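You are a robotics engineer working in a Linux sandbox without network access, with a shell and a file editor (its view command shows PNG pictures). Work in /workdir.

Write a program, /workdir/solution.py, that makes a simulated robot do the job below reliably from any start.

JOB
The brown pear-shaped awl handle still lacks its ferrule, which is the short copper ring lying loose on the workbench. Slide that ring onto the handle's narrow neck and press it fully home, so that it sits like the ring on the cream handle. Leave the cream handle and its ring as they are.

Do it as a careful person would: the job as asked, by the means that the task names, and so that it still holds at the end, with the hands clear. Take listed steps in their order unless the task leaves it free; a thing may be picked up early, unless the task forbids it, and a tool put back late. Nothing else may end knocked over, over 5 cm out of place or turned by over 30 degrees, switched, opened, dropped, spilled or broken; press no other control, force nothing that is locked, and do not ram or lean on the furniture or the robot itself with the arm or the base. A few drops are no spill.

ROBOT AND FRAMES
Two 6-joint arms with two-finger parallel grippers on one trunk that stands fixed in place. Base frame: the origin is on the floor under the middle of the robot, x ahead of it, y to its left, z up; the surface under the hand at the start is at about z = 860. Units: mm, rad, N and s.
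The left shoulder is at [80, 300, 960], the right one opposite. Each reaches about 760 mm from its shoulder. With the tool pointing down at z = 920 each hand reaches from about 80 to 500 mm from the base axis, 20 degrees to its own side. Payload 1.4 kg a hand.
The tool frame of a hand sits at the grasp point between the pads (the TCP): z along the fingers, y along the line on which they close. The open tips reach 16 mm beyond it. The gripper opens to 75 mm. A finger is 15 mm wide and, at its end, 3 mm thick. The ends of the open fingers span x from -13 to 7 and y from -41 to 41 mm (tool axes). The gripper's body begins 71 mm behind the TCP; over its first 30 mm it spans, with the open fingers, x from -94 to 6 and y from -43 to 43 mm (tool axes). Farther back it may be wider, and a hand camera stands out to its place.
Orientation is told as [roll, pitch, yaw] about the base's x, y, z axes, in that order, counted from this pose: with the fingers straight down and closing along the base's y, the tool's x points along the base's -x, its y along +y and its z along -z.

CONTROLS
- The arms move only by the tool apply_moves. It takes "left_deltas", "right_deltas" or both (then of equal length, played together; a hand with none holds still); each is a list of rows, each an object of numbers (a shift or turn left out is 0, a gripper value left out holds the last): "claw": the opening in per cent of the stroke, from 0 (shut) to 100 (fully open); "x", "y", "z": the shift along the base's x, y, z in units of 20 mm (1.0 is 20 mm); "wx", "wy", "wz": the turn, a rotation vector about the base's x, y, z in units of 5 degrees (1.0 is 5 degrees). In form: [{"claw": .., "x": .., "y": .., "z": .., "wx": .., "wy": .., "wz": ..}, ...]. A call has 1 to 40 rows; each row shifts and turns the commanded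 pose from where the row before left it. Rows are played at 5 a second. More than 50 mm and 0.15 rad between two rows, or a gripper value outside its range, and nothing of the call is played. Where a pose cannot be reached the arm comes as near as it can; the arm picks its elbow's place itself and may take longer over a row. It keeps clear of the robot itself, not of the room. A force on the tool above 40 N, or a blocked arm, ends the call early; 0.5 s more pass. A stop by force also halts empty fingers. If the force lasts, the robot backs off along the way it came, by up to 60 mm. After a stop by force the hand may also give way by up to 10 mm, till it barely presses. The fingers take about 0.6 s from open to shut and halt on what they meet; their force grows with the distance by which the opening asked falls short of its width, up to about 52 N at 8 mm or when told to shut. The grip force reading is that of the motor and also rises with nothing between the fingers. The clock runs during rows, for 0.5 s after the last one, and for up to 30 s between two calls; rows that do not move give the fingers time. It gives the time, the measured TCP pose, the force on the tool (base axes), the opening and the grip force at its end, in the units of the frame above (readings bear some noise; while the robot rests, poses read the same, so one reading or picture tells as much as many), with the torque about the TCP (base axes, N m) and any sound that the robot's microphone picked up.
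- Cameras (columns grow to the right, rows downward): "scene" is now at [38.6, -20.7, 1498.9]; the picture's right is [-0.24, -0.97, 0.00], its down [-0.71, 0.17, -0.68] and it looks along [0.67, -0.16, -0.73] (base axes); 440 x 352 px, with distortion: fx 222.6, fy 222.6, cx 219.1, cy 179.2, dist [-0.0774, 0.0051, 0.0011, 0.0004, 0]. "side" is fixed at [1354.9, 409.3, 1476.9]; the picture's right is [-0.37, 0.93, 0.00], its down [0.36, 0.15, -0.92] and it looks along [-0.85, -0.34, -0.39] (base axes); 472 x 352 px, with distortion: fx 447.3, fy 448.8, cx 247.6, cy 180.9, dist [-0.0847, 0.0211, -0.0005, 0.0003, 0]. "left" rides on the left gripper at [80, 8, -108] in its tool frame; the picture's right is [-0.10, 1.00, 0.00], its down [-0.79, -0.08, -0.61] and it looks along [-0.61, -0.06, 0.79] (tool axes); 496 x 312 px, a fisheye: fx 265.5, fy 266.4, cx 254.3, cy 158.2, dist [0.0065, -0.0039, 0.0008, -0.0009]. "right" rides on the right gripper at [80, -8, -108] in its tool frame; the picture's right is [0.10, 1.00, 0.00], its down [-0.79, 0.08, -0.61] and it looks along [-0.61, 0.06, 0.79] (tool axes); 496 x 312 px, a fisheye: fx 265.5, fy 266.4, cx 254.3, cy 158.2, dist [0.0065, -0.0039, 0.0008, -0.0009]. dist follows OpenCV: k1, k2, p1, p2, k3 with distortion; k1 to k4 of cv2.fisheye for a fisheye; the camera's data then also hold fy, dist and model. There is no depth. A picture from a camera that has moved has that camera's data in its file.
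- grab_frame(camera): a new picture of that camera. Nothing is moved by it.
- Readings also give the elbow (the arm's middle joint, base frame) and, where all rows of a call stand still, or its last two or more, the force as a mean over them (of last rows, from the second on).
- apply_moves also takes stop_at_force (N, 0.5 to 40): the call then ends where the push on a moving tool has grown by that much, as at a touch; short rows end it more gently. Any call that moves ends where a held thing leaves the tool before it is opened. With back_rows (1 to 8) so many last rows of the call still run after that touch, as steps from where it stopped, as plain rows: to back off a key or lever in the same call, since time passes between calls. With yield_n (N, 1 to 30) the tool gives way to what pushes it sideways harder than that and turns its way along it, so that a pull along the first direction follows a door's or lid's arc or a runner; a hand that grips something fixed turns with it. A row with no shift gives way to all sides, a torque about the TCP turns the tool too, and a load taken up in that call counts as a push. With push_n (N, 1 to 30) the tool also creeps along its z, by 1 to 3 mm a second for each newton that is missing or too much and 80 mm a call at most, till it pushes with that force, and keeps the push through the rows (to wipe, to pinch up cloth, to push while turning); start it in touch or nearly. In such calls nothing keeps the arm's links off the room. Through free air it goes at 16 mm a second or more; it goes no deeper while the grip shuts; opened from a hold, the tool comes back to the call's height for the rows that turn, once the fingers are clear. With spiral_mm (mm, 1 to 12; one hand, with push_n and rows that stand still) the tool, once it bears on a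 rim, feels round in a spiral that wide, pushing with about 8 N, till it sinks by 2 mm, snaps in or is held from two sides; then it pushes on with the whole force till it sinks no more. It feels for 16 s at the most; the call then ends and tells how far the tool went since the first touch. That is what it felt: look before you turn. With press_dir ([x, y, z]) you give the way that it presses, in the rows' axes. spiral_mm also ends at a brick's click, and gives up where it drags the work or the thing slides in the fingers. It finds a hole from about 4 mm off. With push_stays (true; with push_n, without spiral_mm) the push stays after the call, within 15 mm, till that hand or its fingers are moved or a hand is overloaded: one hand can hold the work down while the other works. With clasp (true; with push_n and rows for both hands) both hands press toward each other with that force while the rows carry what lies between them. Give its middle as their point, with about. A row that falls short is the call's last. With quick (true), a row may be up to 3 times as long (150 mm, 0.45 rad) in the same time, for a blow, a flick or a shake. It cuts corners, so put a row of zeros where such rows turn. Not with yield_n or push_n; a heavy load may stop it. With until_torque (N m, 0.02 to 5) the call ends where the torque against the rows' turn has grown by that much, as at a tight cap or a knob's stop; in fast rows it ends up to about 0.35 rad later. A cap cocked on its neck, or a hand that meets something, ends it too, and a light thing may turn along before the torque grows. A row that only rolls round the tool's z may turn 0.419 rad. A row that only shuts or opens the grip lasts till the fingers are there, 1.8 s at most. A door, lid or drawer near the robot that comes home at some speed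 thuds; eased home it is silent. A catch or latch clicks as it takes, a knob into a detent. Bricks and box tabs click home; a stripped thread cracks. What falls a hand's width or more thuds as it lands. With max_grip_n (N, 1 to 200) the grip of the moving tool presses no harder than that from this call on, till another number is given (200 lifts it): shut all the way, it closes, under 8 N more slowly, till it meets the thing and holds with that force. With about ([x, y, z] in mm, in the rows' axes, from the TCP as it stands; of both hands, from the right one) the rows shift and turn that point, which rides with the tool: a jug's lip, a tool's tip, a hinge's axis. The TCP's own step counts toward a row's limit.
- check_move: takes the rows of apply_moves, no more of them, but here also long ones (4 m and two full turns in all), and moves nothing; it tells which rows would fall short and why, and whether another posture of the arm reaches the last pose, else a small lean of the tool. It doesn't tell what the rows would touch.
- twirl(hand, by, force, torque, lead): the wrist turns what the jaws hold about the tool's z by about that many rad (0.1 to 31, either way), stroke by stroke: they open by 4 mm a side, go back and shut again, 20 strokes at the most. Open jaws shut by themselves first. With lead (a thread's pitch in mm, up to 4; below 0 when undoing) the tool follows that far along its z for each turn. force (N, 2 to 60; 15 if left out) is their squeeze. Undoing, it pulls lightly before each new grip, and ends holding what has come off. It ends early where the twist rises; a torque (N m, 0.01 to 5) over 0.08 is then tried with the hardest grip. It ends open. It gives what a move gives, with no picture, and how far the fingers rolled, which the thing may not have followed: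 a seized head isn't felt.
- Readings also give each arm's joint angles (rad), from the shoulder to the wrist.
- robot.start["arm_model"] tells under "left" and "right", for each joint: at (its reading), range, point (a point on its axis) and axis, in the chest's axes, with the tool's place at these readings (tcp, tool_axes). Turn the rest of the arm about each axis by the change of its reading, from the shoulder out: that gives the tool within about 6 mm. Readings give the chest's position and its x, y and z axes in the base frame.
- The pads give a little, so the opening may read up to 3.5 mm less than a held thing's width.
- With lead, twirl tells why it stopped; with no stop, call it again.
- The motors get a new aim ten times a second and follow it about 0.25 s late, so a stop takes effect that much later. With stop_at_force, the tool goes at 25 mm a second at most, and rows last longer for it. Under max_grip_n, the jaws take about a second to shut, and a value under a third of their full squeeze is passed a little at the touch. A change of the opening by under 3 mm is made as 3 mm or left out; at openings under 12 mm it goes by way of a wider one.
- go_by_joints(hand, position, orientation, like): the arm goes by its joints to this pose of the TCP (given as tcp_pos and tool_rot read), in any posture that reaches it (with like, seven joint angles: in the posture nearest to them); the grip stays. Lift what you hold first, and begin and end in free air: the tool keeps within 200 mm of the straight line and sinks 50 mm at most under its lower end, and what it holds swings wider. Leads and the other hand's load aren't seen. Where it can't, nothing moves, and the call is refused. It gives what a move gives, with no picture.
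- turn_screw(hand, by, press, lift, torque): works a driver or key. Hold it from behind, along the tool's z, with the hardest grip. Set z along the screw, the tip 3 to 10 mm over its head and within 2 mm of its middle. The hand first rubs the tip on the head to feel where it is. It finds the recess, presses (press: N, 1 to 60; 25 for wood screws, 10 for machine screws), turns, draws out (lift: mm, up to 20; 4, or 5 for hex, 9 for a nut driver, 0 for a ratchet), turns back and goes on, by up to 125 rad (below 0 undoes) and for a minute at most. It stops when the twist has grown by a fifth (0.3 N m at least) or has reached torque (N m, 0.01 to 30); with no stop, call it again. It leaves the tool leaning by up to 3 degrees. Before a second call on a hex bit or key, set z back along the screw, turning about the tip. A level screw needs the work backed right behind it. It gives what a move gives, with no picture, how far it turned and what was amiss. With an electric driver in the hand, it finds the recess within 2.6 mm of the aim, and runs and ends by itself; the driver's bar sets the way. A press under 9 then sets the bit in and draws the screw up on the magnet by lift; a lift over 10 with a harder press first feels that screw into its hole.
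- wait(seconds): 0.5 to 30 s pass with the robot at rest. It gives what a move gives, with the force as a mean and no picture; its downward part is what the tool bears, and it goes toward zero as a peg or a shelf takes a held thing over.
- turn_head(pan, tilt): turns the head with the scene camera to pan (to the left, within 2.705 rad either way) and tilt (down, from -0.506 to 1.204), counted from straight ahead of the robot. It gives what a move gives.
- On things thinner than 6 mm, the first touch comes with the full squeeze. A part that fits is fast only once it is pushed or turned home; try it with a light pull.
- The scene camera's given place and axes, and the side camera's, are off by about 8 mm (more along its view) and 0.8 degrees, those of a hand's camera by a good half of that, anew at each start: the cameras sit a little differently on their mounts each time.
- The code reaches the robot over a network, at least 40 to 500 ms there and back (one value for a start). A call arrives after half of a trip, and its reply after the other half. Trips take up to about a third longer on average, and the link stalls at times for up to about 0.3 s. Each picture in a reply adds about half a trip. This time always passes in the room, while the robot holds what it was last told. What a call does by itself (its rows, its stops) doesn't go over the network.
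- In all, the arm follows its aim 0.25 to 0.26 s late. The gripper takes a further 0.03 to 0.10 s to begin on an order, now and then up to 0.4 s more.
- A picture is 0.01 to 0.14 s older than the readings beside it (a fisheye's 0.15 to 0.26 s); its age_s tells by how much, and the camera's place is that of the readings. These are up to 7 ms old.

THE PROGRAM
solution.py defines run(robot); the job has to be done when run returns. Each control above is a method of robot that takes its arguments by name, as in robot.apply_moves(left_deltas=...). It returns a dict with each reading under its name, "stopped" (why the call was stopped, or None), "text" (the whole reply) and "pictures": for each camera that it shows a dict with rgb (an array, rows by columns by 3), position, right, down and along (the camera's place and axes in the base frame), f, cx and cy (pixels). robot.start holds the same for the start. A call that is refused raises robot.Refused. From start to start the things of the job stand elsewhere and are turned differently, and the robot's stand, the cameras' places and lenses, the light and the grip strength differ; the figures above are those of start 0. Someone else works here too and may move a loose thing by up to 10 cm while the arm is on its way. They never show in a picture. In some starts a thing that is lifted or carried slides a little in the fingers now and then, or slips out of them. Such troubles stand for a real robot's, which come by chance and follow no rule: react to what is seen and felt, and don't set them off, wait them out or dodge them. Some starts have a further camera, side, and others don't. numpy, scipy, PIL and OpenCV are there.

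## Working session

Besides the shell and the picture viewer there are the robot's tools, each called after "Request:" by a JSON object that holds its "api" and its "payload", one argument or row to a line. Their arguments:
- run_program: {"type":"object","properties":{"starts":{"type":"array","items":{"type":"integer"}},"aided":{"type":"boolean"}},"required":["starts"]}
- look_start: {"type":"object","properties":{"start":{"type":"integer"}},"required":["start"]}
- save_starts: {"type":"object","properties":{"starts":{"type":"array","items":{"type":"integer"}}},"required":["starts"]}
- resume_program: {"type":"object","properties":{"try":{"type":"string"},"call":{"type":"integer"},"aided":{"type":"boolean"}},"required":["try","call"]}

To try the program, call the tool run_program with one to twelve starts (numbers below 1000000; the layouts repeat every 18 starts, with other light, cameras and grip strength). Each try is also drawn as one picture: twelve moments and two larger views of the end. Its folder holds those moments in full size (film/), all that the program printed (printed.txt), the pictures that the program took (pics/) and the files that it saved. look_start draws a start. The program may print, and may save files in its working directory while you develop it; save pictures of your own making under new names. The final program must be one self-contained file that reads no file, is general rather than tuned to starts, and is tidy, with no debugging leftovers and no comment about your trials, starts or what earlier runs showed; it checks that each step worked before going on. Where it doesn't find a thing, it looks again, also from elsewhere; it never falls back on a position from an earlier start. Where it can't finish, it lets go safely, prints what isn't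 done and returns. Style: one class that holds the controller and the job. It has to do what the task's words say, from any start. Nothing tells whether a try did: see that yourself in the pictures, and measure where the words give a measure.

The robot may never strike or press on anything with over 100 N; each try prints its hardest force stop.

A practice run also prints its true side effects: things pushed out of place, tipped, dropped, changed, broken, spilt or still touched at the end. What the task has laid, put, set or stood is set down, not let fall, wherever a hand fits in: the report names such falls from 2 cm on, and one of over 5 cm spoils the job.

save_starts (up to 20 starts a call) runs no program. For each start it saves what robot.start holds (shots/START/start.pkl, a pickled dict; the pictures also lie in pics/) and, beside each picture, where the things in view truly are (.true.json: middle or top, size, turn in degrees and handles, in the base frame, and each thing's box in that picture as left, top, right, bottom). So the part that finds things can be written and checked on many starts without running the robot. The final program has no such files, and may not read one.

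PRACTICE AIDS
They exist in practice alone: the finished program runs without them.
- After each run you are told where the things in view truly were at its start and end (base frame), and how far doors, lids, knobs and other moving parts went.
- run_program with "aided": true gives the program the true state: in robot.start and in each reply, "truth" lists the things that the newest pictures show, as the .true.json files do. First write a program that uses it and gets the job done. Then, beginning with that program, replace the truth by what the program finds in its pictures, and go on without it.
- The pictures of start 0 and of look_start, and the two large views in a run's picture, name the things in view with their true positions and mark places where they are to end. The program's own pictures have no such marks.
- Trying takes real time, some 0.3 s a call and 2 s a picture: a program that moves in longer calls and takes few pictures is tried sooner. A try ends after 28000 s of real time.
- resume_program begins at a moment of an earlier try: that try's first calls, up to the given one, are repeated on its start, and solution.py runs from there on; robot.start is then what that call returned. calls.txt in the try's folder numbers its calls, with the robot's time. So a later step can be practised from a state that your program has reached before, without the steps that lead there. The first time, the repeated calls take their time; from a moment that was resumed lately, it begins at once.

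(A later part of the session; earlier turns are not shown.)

```bash
cd /workdir && cat part_vision.py
```

```text
"""Slide the loose copper ring onto the neck of the walnut awl handle and press it home.

Lengths are in mm, forces in N. A part's pose is the middle of its foot and its axis. The arms
read their poses some degrees wrong, so each part is measured by the camera of the hand that goes
for it, again and again on the way.
"""
from functools import partial

import cv2
import numpy as np
from scipy.interpolate import CubicSpline
from scipy.ndimage import gaussian_filter1d
from scipy.spatial.transform import Rotation as Rot

UP = np.array([0.0, 0.0, 1.0])
BENCH_Z = 860.0

# The parts: the handle's radius over its height, its neck with the pilot hole, and the ring.
PROFILE = CubicSpline(
    [0, 2, 5, 9, 14, 19, 25, 31, 37, 43, 49, 55, 60, 63.5, 66],
    [11.5, 14.4, 16.6, 18.1, 19.15, 19.3, 18.8, 17.35, 15.2, 12.5, 10.55, 9.8, 10.5, 10.7, 10.35],
    bc_type="natural")
WAIST_Z, SHOULDER_Z, TOP_Z = 56.0, 66.0, 80.0
NECK_R, PILOT_R = 6.25, 1.5
RING_R, BORE_R, RING_H = 7.95, 6.3, 14.0

# The edges of a finger that its hand's camera sees, in tool axes from the pad: ends, points on each.
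FINGER_EDGES = [((6.45, 20.7, -44.6), (6.45, 7.9, -13.6), 30), ((6.45, 7.35, -11.6), (6.45, 3.15, 12.4), 24),
                ((-47.9, 2.1, -33.6), (-23.1, 0.5, -5.6), 19), ((-22, 0.45, -4.4), (-8.2, 0, 10.4), 11),
                ((4.6, 0.4, 17.1), (4.6, 1.4, 17.1), 3)]


# ---------------------------------------------------------------- geometry and cameras

def unit(v):
    return v / (np.linalg.norm(v, axis=-1, keepdims=True) + 1e-12)


def turn(vector):
    return Rot.from_rotvec(vector).as_matrix()


def turn_between(start, end):
    return Rot.from_matrix(end @ start.T).as_rotvec()


def moved(camera, rotation, shift):
    """A camera's place and axes after a turn and a shift."""
    axes = {key: rotation @ camera[key] for key in ("right", "down", "along")}
    return dict(axes, position=rotation @ camera["position"] + shift)


def project(pic, points):
    """Pixels of points in a hand camera's fisheye picture."""
    d = points - pic["position"]
    x, y, k = d @ pic["right"], d @ pic["down"], pic["dist"]
    r = np.hypot(x, y) + 1e-9
    t = np.arctan2(r, d @ pic["along"])
    s = t * t
    gain = t * (1 + s * (k[0] + s * (k[1] + s * (k[2] + s * k[3])))) / r
    return np.stack([pic["cx"] + pic["f"] * x * gain, pic["cy"] + pic["fy"] * y * gain], -1)


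def rays(pic, pixels):
    lens = np.array([[pic["f"], 0, pic["cx"]], [0, pic["fy"], pic["cy"]], [0, 0, 1]])
    flat = cv2.fisheye.undistortPoints(pixels.reshape(-1, 1, 2).astype(float), lens, pic["dist"])
    flat = flat.reshape(pixels.shape)
    return unit(flat[..., :1] * pic["right"] + flat[..., 1:] * pic["down"] + pic["along"])


def sample(image, pixels):
    """The image's values at any array of pixels."""
    count = pixels.size // 2
    grid = np.resize(pixels.astype(np.float32), (count // 1000 + 1, 1000, 2))
    values = cv2.remap(image, grid, None, cv2.INTER_LINEAR, borderMode=cv2.BORDER_REPLICATE)
    return values.reshape(-1, *image.shape[2:])[:count].reshape(pixels.shape[:-1] + image.shape[2:])


def hidden(pic, points):
    """Whether points are masked or outside the picture."""
    return sample(pic["mask"], project(pic, points)) > 0.5


def cover(pic, points):
    """Mask what the hull of the points hides."""
    hull = cv2.convexHull(np.round(project(pic, points)).astype(np.int32))
    cv2.fillConvexPoly(pic["mask"], hull, 1.0)
    cv2.polylines(pic["mask"], [hull], True, 1.0, 4)


def hue(rgb):
    """Yellowness of a warm colour: high on walnut, low on the red bench."""
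    return np.clip((rgb[..., 1] - rgb[..., 2]) / (np.abs(rgb[..., 0] - rgb[..., 2]) + 10), 0, 0.7)


def cone(pic, point, degrees, step, scales):
    """Places around the line of sight to a point."""
    sight = point - pic["position"]
    side = unit(np.cross(sight, UP))
    above = unit(np.cross(side, sight))
    half = np.linalg.norm(sight) * np.radians(degrees)
    a, b = (g.reshape(-1, 1) for g in np.meshgrid(*[np.arange(-half, half, step)] * 2))
    return np.vstack([pic["position"] + (sight + a * side + b * above) * s for s in scales])


def level(pic, height, step):
    """Places at a height that the picture shows within an arm's length and a half."""
    rows, columns = pic["mask"].shape
    pixels = np.stack(np.meshgrid(np.arange(6, columns - 6, step), np.arange(6, rows - 6, step)), -1)
    sight = rays(pic, pixels.reshape(-1, 2))
    distance = (height - pic["position"][2]) / np.minimum(sight[:, 2], -1e-3)
    return (pic["position"] + sight * distance[:, None])[(distance > 0) & (distance < 750)]


def level_with(pic, point, other, up):
    """The place on the line of sight to a point that is as high as another."""
    sight = point - pic["position"]
    return point + sight * ((other - point) @ up) / (sight @ up)


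def peaks(places, scores, count, gap):
    """The best places with their scores, no two within the gap."""
    found, scores = [], scores.copy()
    while len(found) < count and len(scores) and np.isfinite(scores.max()):
        best = scores.argmax()
        found.append((places[best], scores[best]))
        scores[np.linalg.norm(places - places[best], axis=1) < gap] = -np.inf
    return found


def axes_seen(pic, point, axis):
    """The point's distance from the camera along and across an axis, and two ways across it."""
    sight = point - pic["position"]
    across = sight - (sight @ axis) * axis
    return sight @ axis, np.linalg.norm(across), unit(across), np.cross(axis, unit(across))


# ---------------------------------------------------------------- fitting outlines to edges

def slopes(pic, points, normals, moves):
    """Pixel shifts of outline points along their normals for each of some unit moves."""
    pixels = project(pic, points)
    return np.stack([np.sum((project(pic, points + 0.1 * m) - pixels) * normals, 1) * 10 for m in moves], 1)


def strips(pic, pixels, normals, width):
    """Colours across an outline, in half pixels."""
    across = pixels[:, None] + np.arange(-width - 4, width + 4.01, 0.5)[:, None] * normals[:, None]
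    along = (normals[:, ::-1] * [1, -1])[:, None]
    return sum(sample(pic["image"], across + k * along) for k in (-1, 0, 1)) / 3


def derivative(values, blur):
    return gaussian_filter1d(values, 2 * blur, 1, order=1) * 5 * blur


def on_strips(strength, offsets):
    """Each strip's strength at an offset in pixels from its middle."""
    last = strength.shape[1] - 1
    at = np.clip(last / 2 + 2 * offsets, 0, last - 1e-3)
    index, strip = at.astype(int), np.arange(len(strength))
    return strength[strip, index] * (1 + index - at) + strength[strip, index + 1] * (at - index)


def best_move(strength, slope, width, weight, drift):
    """The move that lays an outline on the strongest edges, held back by a weighted prior."""
    random = np.random.default_rng(0)
    shape = np.linalg.cholesky(np.linalg.inv(slope.T @ slope / len(slope) + np.diag((weight * width / 2) ** 2)))
    best = np.zeros(len(weight))
    for k in range(7):
        moves = best + 0.45 * width / 2 ** k * random.normal(size=(1500 if k < 2 else 400, len(best))) @ shape.T
        moves[0] = best
        value = on_strips(strength, moves @ slope.T).sum(1) - 0.15 * np.sum(((drift + moves) * weight) ** 2, 1)
        best = moves[value.argmax()]
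    return best


def edge_offsets(edge):
    """Where each strip's nearest strong edge lies, in pixels from its middle, and a weight for it."""
    offsets = (np.arange(edge.shape[1]) - edge.shape[1] // 2) / 2
    peak = np.zeros(edge.shape, bool)
    peak[:, 1:-1] = (edge[:, 1:-1] >= edge[:, :-2]) & (edge[:, 1:-1] >= edge[:, 2:])
    index = np.clip((peak * edge * np.exp(-offsets ** 2 / 4.5)).argmax(1), 1, edge.shape[1] - 2)
    before, top, after = (edge[np.arange(len(edge)), index + k] for k in (-1, 0, 1))
    fraction = np.clip((after - before) / np.maximum(2 * top - before - after, 1e-6), -2, 2) / 4
    return offsets[index] + fraction, top / (top + 0.2)


def nearest_move(edge, slope, weight, drift):
    """The move that lays an outline on the nearest edges, held back by a weighted prior."""
    offsets, trust = edge_offsets(edge)
    move = np.zeros(len(weight))
    for _ in range(5):
        pull = slope.T * 4 * trust ** 2 / (1 + ((offsets - slope @ move) / 0.35) ** 2)
        move = np.linalg.solve(pull @ slope + np.diag(weight ** 2), pull @ offsets - weight ** 2 * drift)
    return move


# ---------------------------------------------------------------- the fingers

def finger_outline(opening):
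    """Points on the fingers' silhouette and the way along it at each, in tool axes."""
    lines = [(np.linspace(start, end, count) + [0, opening / 2, 0]) * [1, side, 1]
             for start, end, count in FINGER_EDGES for side in (1, -1)]
    return np.vstack(lines), unit(np.vstack([np.gradient(line, axis=0) for line in lines]))


def fit_mount(pics, openings):
    """The camera's true place and axes on the gripper, from pictures of the fingers at some
    openings. The pictures' cameras are told in tool axes."""
    camera, drift = moved(pics[0], np.eye(3), 0), np.zeros(6)
    weight = np.repeat([0.25, 2.2], 3)
    for width, blur in [(16, 2.0), (5, 1.0)] + 4 * [(2, 0.8)]:
        edge, slope = [], []
        for pic, opening in zip(pics, openings):
            pic, (points, tangents) = {**pic, **camera}, finger_outline(opening)
            pixels = project(pic, points)
            normals = unit(project(pic, points + 0.1 * tangents) - pixels)[:, ::-1] * [1, -1]
            change = derivative(strips(pic, pixels, normals, width), blur) / 100
            edge.append(np.sqrt(change.mean(-1) ** 2 + 3 * (change[..., 0] - change[..., 2]) ** 2))
            swings = [np.radians(np.cross(hinge, points - pic["position"])) for hinge in np.eye(3)]
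            slope.append(-slopes(pic, points, normals, [*np.eye(3), *swings]))
        edge, slope = np.vstack(edge), np.vstack(slope)
        if width > 2:
            move = np.r_[best_move(edge / (edge + 0.3), slope[:, :3], width, np.zeros(3), 0), 0, 0, 0]
        else:
            move = nearest_move(edge, slope, weight, drift)
        swing = turn(np.radians(move[3:]))
        camera = moved(camera, swing, move[:3] + camera["position"] - swing @ camera["position"])
        drift = drift + move
    return camera


# ---------------------------------------------------------------- the handle

def handle_score(pic, feet, axis):
    """How well a handle standing at each of the feet explains the picture's hues."""
    hues = hue(cv2.GaussianBlur(pic["image"], (0, 0), 1))

    def at(points):
        return sample(hues, project(pic, points))

    sight = unit(feet + 40 * axis - pic["position"])
    side = unit(np.cross(sight, axis))
    below = np.cross(sight, side)
    heights = np.linspace(8, 63, 9)[:, None]
    middles, radii = feet[:, None] + heights * axis, PROFILE(heights)
    inside = at(middles)
    steps = [np.minimum(at(middles + s * (radii - 3.5)), inside) - at(middles + s * (radii + 4.5))
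             for s in (side[:, None], -side[:, None])]
    for angle in (-0.7, 0, 0.7):
        way, belly = np.cos(angle) * below + np.sin(angle) * side, feet + 17 * axis
        steps.append((at(belly + 14 * way) - at(belly + 24 * way))[:, None])
    steps = np.clip(np.hstack(steps), -0.05, 0.12)
    return steps.mean(1) - 0.35 * steps.std(1) - 0.4 * inside.std(1)


def brownness(pic, foot, axis):
    """How red and dark a handle is beside the grey gripper: above zero for walnut, below for maple."""
    third = pic["mask"].shape[1] // 3
    grey = np.median(pic["image"][4:-4, third:-third][pic["mask"][4:-4, third:-third] > 0.5], 0)
    body = np.median(sample(pic["image"], project(pic, foot + np.linspace(14, 46, 7)[:, None] * axis)), 0)
    return np.log((body + 5) / (grey + 5)) @ [1, -1.2, 0]


def mottle(pic, foot, axis):
    """How much the hue varies within a handle's outline: little on the handle, much on clutter."""
    side, z = axes_seen(pic, foot, axis)[3], np.linspace(10, 62, 14)[:, None, None]
    points = (foot + z * axis + np.linspace(-0.7, 0.7, 5)[:, None] * PROFILE(z) * side).reshape(-1, 3)
    hues = hue(sample(cv2.GaussianBlur(pic["image"], (0, 0), 0.8), project(pic, points[~hidden(pic, points)])))
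    return np.ptp(np.percentile(hues, [20, 80])) if len(hues) else 1.0


def wears_ring(pic, foot, axis):
    """Whether a handle's neck is clad in copper, which is redder and darker than the wood."""
    away, side = axes_seen(pic, foot, axis)[2:]
    neck = [foot + z * axis + y * side - 7 * away for z in (70, 72, 74, 76) for y in (-3.5, 0, 3.5)]
    body = [foot + z * axis - 10 * away for z in range(25, 56, 5)]
    neck, body = (np.median(sample(pic["image"], project(pic, np.array(part))), 0) for part in (neck, body))
    return np.log((neck + 5) / (body + 5)) @ [1, -2, 0] > 0.85


def handle_outline(pic, foot, axis, neck):
    """Evenly spread points of the handle's silhouette, and their outward normals in the picture."""
    along, across, away, side = axes_seen(pic, foot, axis)
    body = np.r_[np.arange(0, 12, 0.15), np.arange(12, SHOULDER_Z, 0.5)]
    stub = np.arange(SHOULDER_Z + 0.5, TOP_Z, 0.5)
    z, radius, flare = np.r_[body, stub], np.r_[PROFILE(body), 0 * stub + neck], np.r_[PROFILE(body, 1), 0 * stub]
    cosine = (flare * (along + z) - radius) / across
    z, radius, flare, cosine = (v[np.abs(cosine) < 1, None] for v in (z, radius, flare, cosine))
    points, normals = [], []
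    for sign in (1, -1):
        out = cosine * away + sign * np.sqrt(1 - cosine ** 2) * side
        points.append(foot + z * axis + radius * out)
        normals.append(unit(out - flare * axis))
    angle = (np.arange(48)[:, None] + 0.5) * np.pi / 24
    out = np.cos(angle) * away + np.sin(angle) * side
    for z, radius in ((0, PROFILE(0)), (SHOULDER_Z, PROFILE(SHOULDER_Z)), (TOP_Z, neck)):
        points.append(foot + z * axis + radius * out)
        normal = unit(np.cross(np.cross(axis, out), points[-1] - pic["position"]))
        normals.append(normal * np.sign(np.sum(normal * out, 1, keepdims=True)))
    points, normals = np.vstack(points), np.vstack(normals)

    beside = points + 0.3 * normals
    lines = beside[:, None] + np.arange(-24, 25)[:, None] * unit(beside - pic["position"])[:, None] - foot
    z = lines @ axis
    solid = np.where(z > SHOULDER_Z, neck, PROFILE(np.clip(z, 0, SHOULDER_Z))) * (z > 0) * (z < TOP_Z)
    free = (np.sum(lines ** 2, -1) - z ** 2 >= solid ** 2).all(1) & ~hidden(pic, points)
    pixels, keep = project(pic, points), []
    for k in range(len(points)):
        if free[k]:
            keep.append(k)
            free &= np.sum((pixels - pixels[k]) ** 2, 1) > 2.5 ** 2
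    points, normals, pixels = points[keep], normals[keep], pixels[keep]
    tangents = project(pic, points + 0.1 * np.cross(normals, unit(points - pic["position"]))) - pixels
    flat = unit(tangents)[:, ::-1] * [1, -1]
    return points, flat * np.sign(np.sum(flat * (project(pic, points + 0.1 * normals) - pixels), 1, keepdims=True))


def outline_score(pic, feet, axis, neck):
    """How much more edge there is on the outline than just within it, for a handle at each of the feet."""
    middle = feet.mean(0)
    points, normals = handle_outline(pic, middle, axis, neck)
    if len(points) < 20:
        return np.full(len(feet), -np.inf)
    logs = np.log(cv2.GaussianBlur(pic["image"], (0, 0), 1) + 10)
    down, right = np.gradient(np.dstack([5 * logs.mean(-1), 12 * np.diff(logs)]), axis=(0, 1))
    tensor = np.stack([right * right, 2 * right * down, down * down], -1).sum(2).astype(np.float32)
    pixels, (x, y) = project(pic, points + (feet - middle)[:, None]), normals.T
    on, within = (np.sqrt(np.abs(np.sum(sample(tensor, at) * np.stack([x * x, x * y, y * y], 1), -1)))
                  for at in (pixels, pixels - 4 * normals))
    return np.mean(on / (on + 0.3) - within / (within + 0.3), 1)


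def fit_handle(pic, foot, up, neck, doubt, rough=True):
    """Lay the handle's outline on the picture's edges, first by search, a wide one for a rough
    guess, and then by least squares. Its lean along the view shows poorly, so that is held to up
    within doubt (degrees). Gives foot, axis and quality."""
    expected, axis = foot + 40 * up, up
    weight = np.array([0.1, 0.1, 0.1, 0.25, 1 / doubt])
    for width, blur in ([(8, 1.5), (4, 1.0)] if rough else [(2.5, 0.8)]) + 4 * [(2, 0.8)]:
        points, normals = handle_outline(pic, foot, axis, neck)
        if len(points) < 20:
            return foot, axis, 0.0
        colours = strips(pic, project(pic, points), normals, width)
        change = derivative(colours, blur) / (gaussian_filter1d(colours, 4 * blur + 4, 1) + 10)
        edge = np.sqrt(change.mean(-1) ** 2 + 6 * np.sum(np.diff(change) ** 2, -1))
        strength = edge / (edge + 0.3)
        middle = foot + 40 * axis
        hinges = np.array(axes_seen(pic, middle, axis)[2:])
        swings = [np.radians(np.cross(hinge, points - middle)) for hinge in hinges]
        slope = slopes(pic, points, normals, [*np.eye(3), *swings])
        drift = np.r_[middle - expected, hinges @ np.degrees(np.cross(up, axis))]
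        if width > 2:
            fall = rough * np.maximum(-derivative(hue(colours), blur), 0)
            move = best_move(strength + 0.7 * fall / (fall + 0.1), slope, width, weight, drift)
        else:
            move = nearest_move(edge, slope, weight, drift)
        axis = turn(np.radians(move[3:] @ hinges)) @ axis
        foot = middle + move[:3] - 40 * axis
    on, inside, outside = (on_strips(strength, slope @ move + d).mean() for d in (0, -2.5, 2.5))
    return foot, axis, on - (inside + outside) / 2


# ---------------------------------------------------------------- the ring

def ring_score(pic, tops, axis):
    """How much brighter the rim is than the bore, for a ring with its top at each place; less
    where the wall below is not a darker red."""
    logs = np.log(cv2.GaussianBlur(pic["image"], (0, 0), 0.6) + 10)
    light = logs @ np.float32([0.6, 0.3, 0.1])
    angle = np.arange(12) * np.pi / 6
    around = np.stack([np.cos(angle), np.sin(angle), 0 * angle], 1) @ turn(np.cross(axis, UP))
    bore = sample(light, project(pic, tops[:, None] + np.vstack([3.6 * around[::2], np.zeros(3)])))
    rim = sample(light, project(pic, tops[:, None] + 7.6 * around))
    near = unit(np.cross(axis, np.cross(axis, tops - pic["position"])))
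    wall = sample(logs, project(pic, tops + RING_R * near - 8 * axis))
    too_grey = np.maximum(0.7 - wall[:, 0] + wall[:, 1], 0)
    too_light = np.maximum(0.2 - rim.mean(1) + wall @ [0.6, 0.3, 0.1], 0)
    return np.sort(rim)[:, :8].mean(1) - np.sort(bore)[:, 2:].mean(1) - too_grey - too_light


def ring_layers(sight, eye, axis, recess):
    """Shares of background, bore, rim and shaded wall in each ray from an eye (told from the
    ring's foot), and each ray's distance from the ring's axis. With a recess, the neck's end
    with its pilot hole lies that deep in the bore."""
    def within(distance, radius):
        return np.clip(0.5 - (distance - radius) / (1.5 * np.hypot(*np.gradient(distance)) + 1e-6), 0, 1)

    height = eye @ axis
    away = unit(height * axis - eye)
    x, y, z = sight @ away, sight @ np.cross(axis, away), sight @ axis
    flat = np.hypot(x, y)
    side, ahead, fall = -(eye @ away) * y / flat, -(eye @ away) * x / flat, np.minimum(z / flat, -1e-3)

    def beyond(z):
        return np.clip((z - height) / fall - ahead, -60, 60)

    at_top = np.hypot(side, beyond(RING_H))
    nearest = np.hypot(side, np.clip(0, beyond(RING_H), beyond(0)))
    top, bore = within(at_top, RING_R), within(at_top, BORE_R)
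    rim, wall = top - bore, np.maximum(within(nearest, RING_R) - top, 0)
    across = np.clip(side / RING_R, -1, 1)
    rise = np.clip((height + fall * (ahead - RING_R * np.sqrt(1 - across ** 2))) / RING_H, 0, 1) ** 2
    layers = [1 - top - wall, bore, bore * across, bore * across ** 2,
              rim, rim * across, rim * beyond(RING_H) / RING_R]
    for knot in np.linspace(-1, 1, 7):
        band = wall * np.maximum(0, 1 - 3 * np.abs(across - knot))
        layers += [band * rise, band * (1 - rise)]
    if recess is not None:
        at_end = np.hypot(side, beyond(RING_H - recess))
        layers += [np.minimum(within(at_end, BORE_R), bore), within(at_end, PILOT_R)]
    return np.stack(layers, -1).astype(np.float32), nearest


def fit_ring(pic, foot, axis, recess=None, doubt=(50.0, 4.0), rounds=9):
    """Match a drawn and blurred ring to the picture, its distance and lean held within doubt
    (mm, degrees). Gives foot, axis, quality and recess."""
    middle = foot + RING_H / 2 * axis
    distance = np.linalg.norm(middle - pic["position"])
    scale, centre = pic["f"] / distance, project(pic, middle)
    half = int(10.6 * scale + 4)
    size, corner = 2 * half + 1, np.round(centre) - half
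    pixels = corner + np.stack(np.meshgrid(*[np.arange(size)] * 2), -1).reshape(-1, 2)
    colours = sample(pic["image"], pixels)
    sight = rays(pic, corner + np.stack(np.meshgrid(*[np.arange(2 * size) / 2 - 0.25] * 2), -1)).astype(np.float32)
    a, b = ((pixels - centre) / half).T
    smooth = np.stack([1 + 0 * a, a, b, a * a, a * b, b * b], 1)
    hinges = np.array(axes_seen(pic, middle, axis)[2:])
    view = unit(middle - pic["position"])
    ways = np.array([hinges[1], np.cross(view, hinges[1]), view])

    def pose(x):
        tilted = turn(np.radians(x[3:5] @ hinges)) @ axis
        return middle + x[:3] @ ways - RING_H / 2 * tilted, tilted

    def drawn(x):
        place, tilted = pose(x)
        layers, nearest = ring_layers(sight, pic["position"] - place, tilted, None if recess is None else x[6])
        layers = cv2.GaussianBlur(layers, (0, 0), 2 * max(x[5], 0.2))
        layers = layers.reshape(size, 2, size, 2, -1).mean((1, 3)).reshape(size * size, -1)
        return np.hstack([layers[:, :1] * smooth, layers[:, 1:]]), nearest[::2, ::2].ravel()

    def misfit(basis):
        basis, wanted = basis * weight[:, None], colours * weight[:, None]
        return basis @ np.linalg.solve(basis.T @ basis + 0.01 * np.eye(basis.shape[1]), basis.T @ wanted) - wanted

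    def residuals(x, noise):
        return np.r_[misfit(drawn(x)[0]).ravel() / noise, x[2] / doubt[0], x[3:5] / doubt[1], (x[5] - 0.9) / 0.5]

    x = np.array([0, 0, 0, 0, 0, 0.9] + ([] if recess is None else [recess]))
    probes = np.array([0.05, 0.05, 0.01 * distance, 0.5, 0.5, 0.025, 0.05])[:len(x)]
    limits = np.array([1, 1, 0.06 * distance, 4, 4, 0.3, 0.6])[:len(x)]
    weight = window = np.clip((RING_R + 1 - drawn(x)[1]) * scale + 3, 0, 1) * (1 - sample(pic["mask"], pixels))
    if np.sum(window > 0.5) < 40:
        return foot, axis, 0.0, recess
    for k in range(rounds):
        if k in (2, 4):
            error = np.linalg.norm(misfit(drawn(x)[0]), axis=1) / np.maximum(weight, 1e-3)
            weight = window / np.hypot(1, error / (2.5 * np.median(error[window > 0.5]) + 1e-3))
        noise = np.sqrt(3 * np.sum(misfit(drawn(x)[0]) ** 2) / np.sum(weight ** 2)) + 1e-3
        now = residuals(x, noise)
        slope = np.stack([(residuals(x + d, noise) - now) / d.sum() for d in np.diag(probes)], 1)
        step = -np.linalg.solve(slope.T @ slope + 1e-6 * np.eye(len(x)), slope.T @ now)
        x = x + step / max(1, np.max(np.abs(step) / limits))
    quality = 1 - np.sum(misfit(drawn(x)[0]) ** 2) / (np.sum(misfit(smooth) ** 2) + 1e-3)
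    return *pose(x), quality, None if recess is None else x[6]


def fit_rim(pic, rim, up):
    """The middle of the rim of the ring on the neck, near a guess, and how deep the neck's end
    lies below it. None if the picture does not show it."""
    fits = [fit_ring(pic, rim + (rise - RING_H) * up, up, 1.0, (2.0, 2.0), 7) for rise in (-2.4, -0.8, 0.8, 2.4)]
    foot, axis, quality, recess = max(fits, key=lambda fit: fit[2])
    return (foot + RING_H * axis, recess) if quality > 0.72 else None
```

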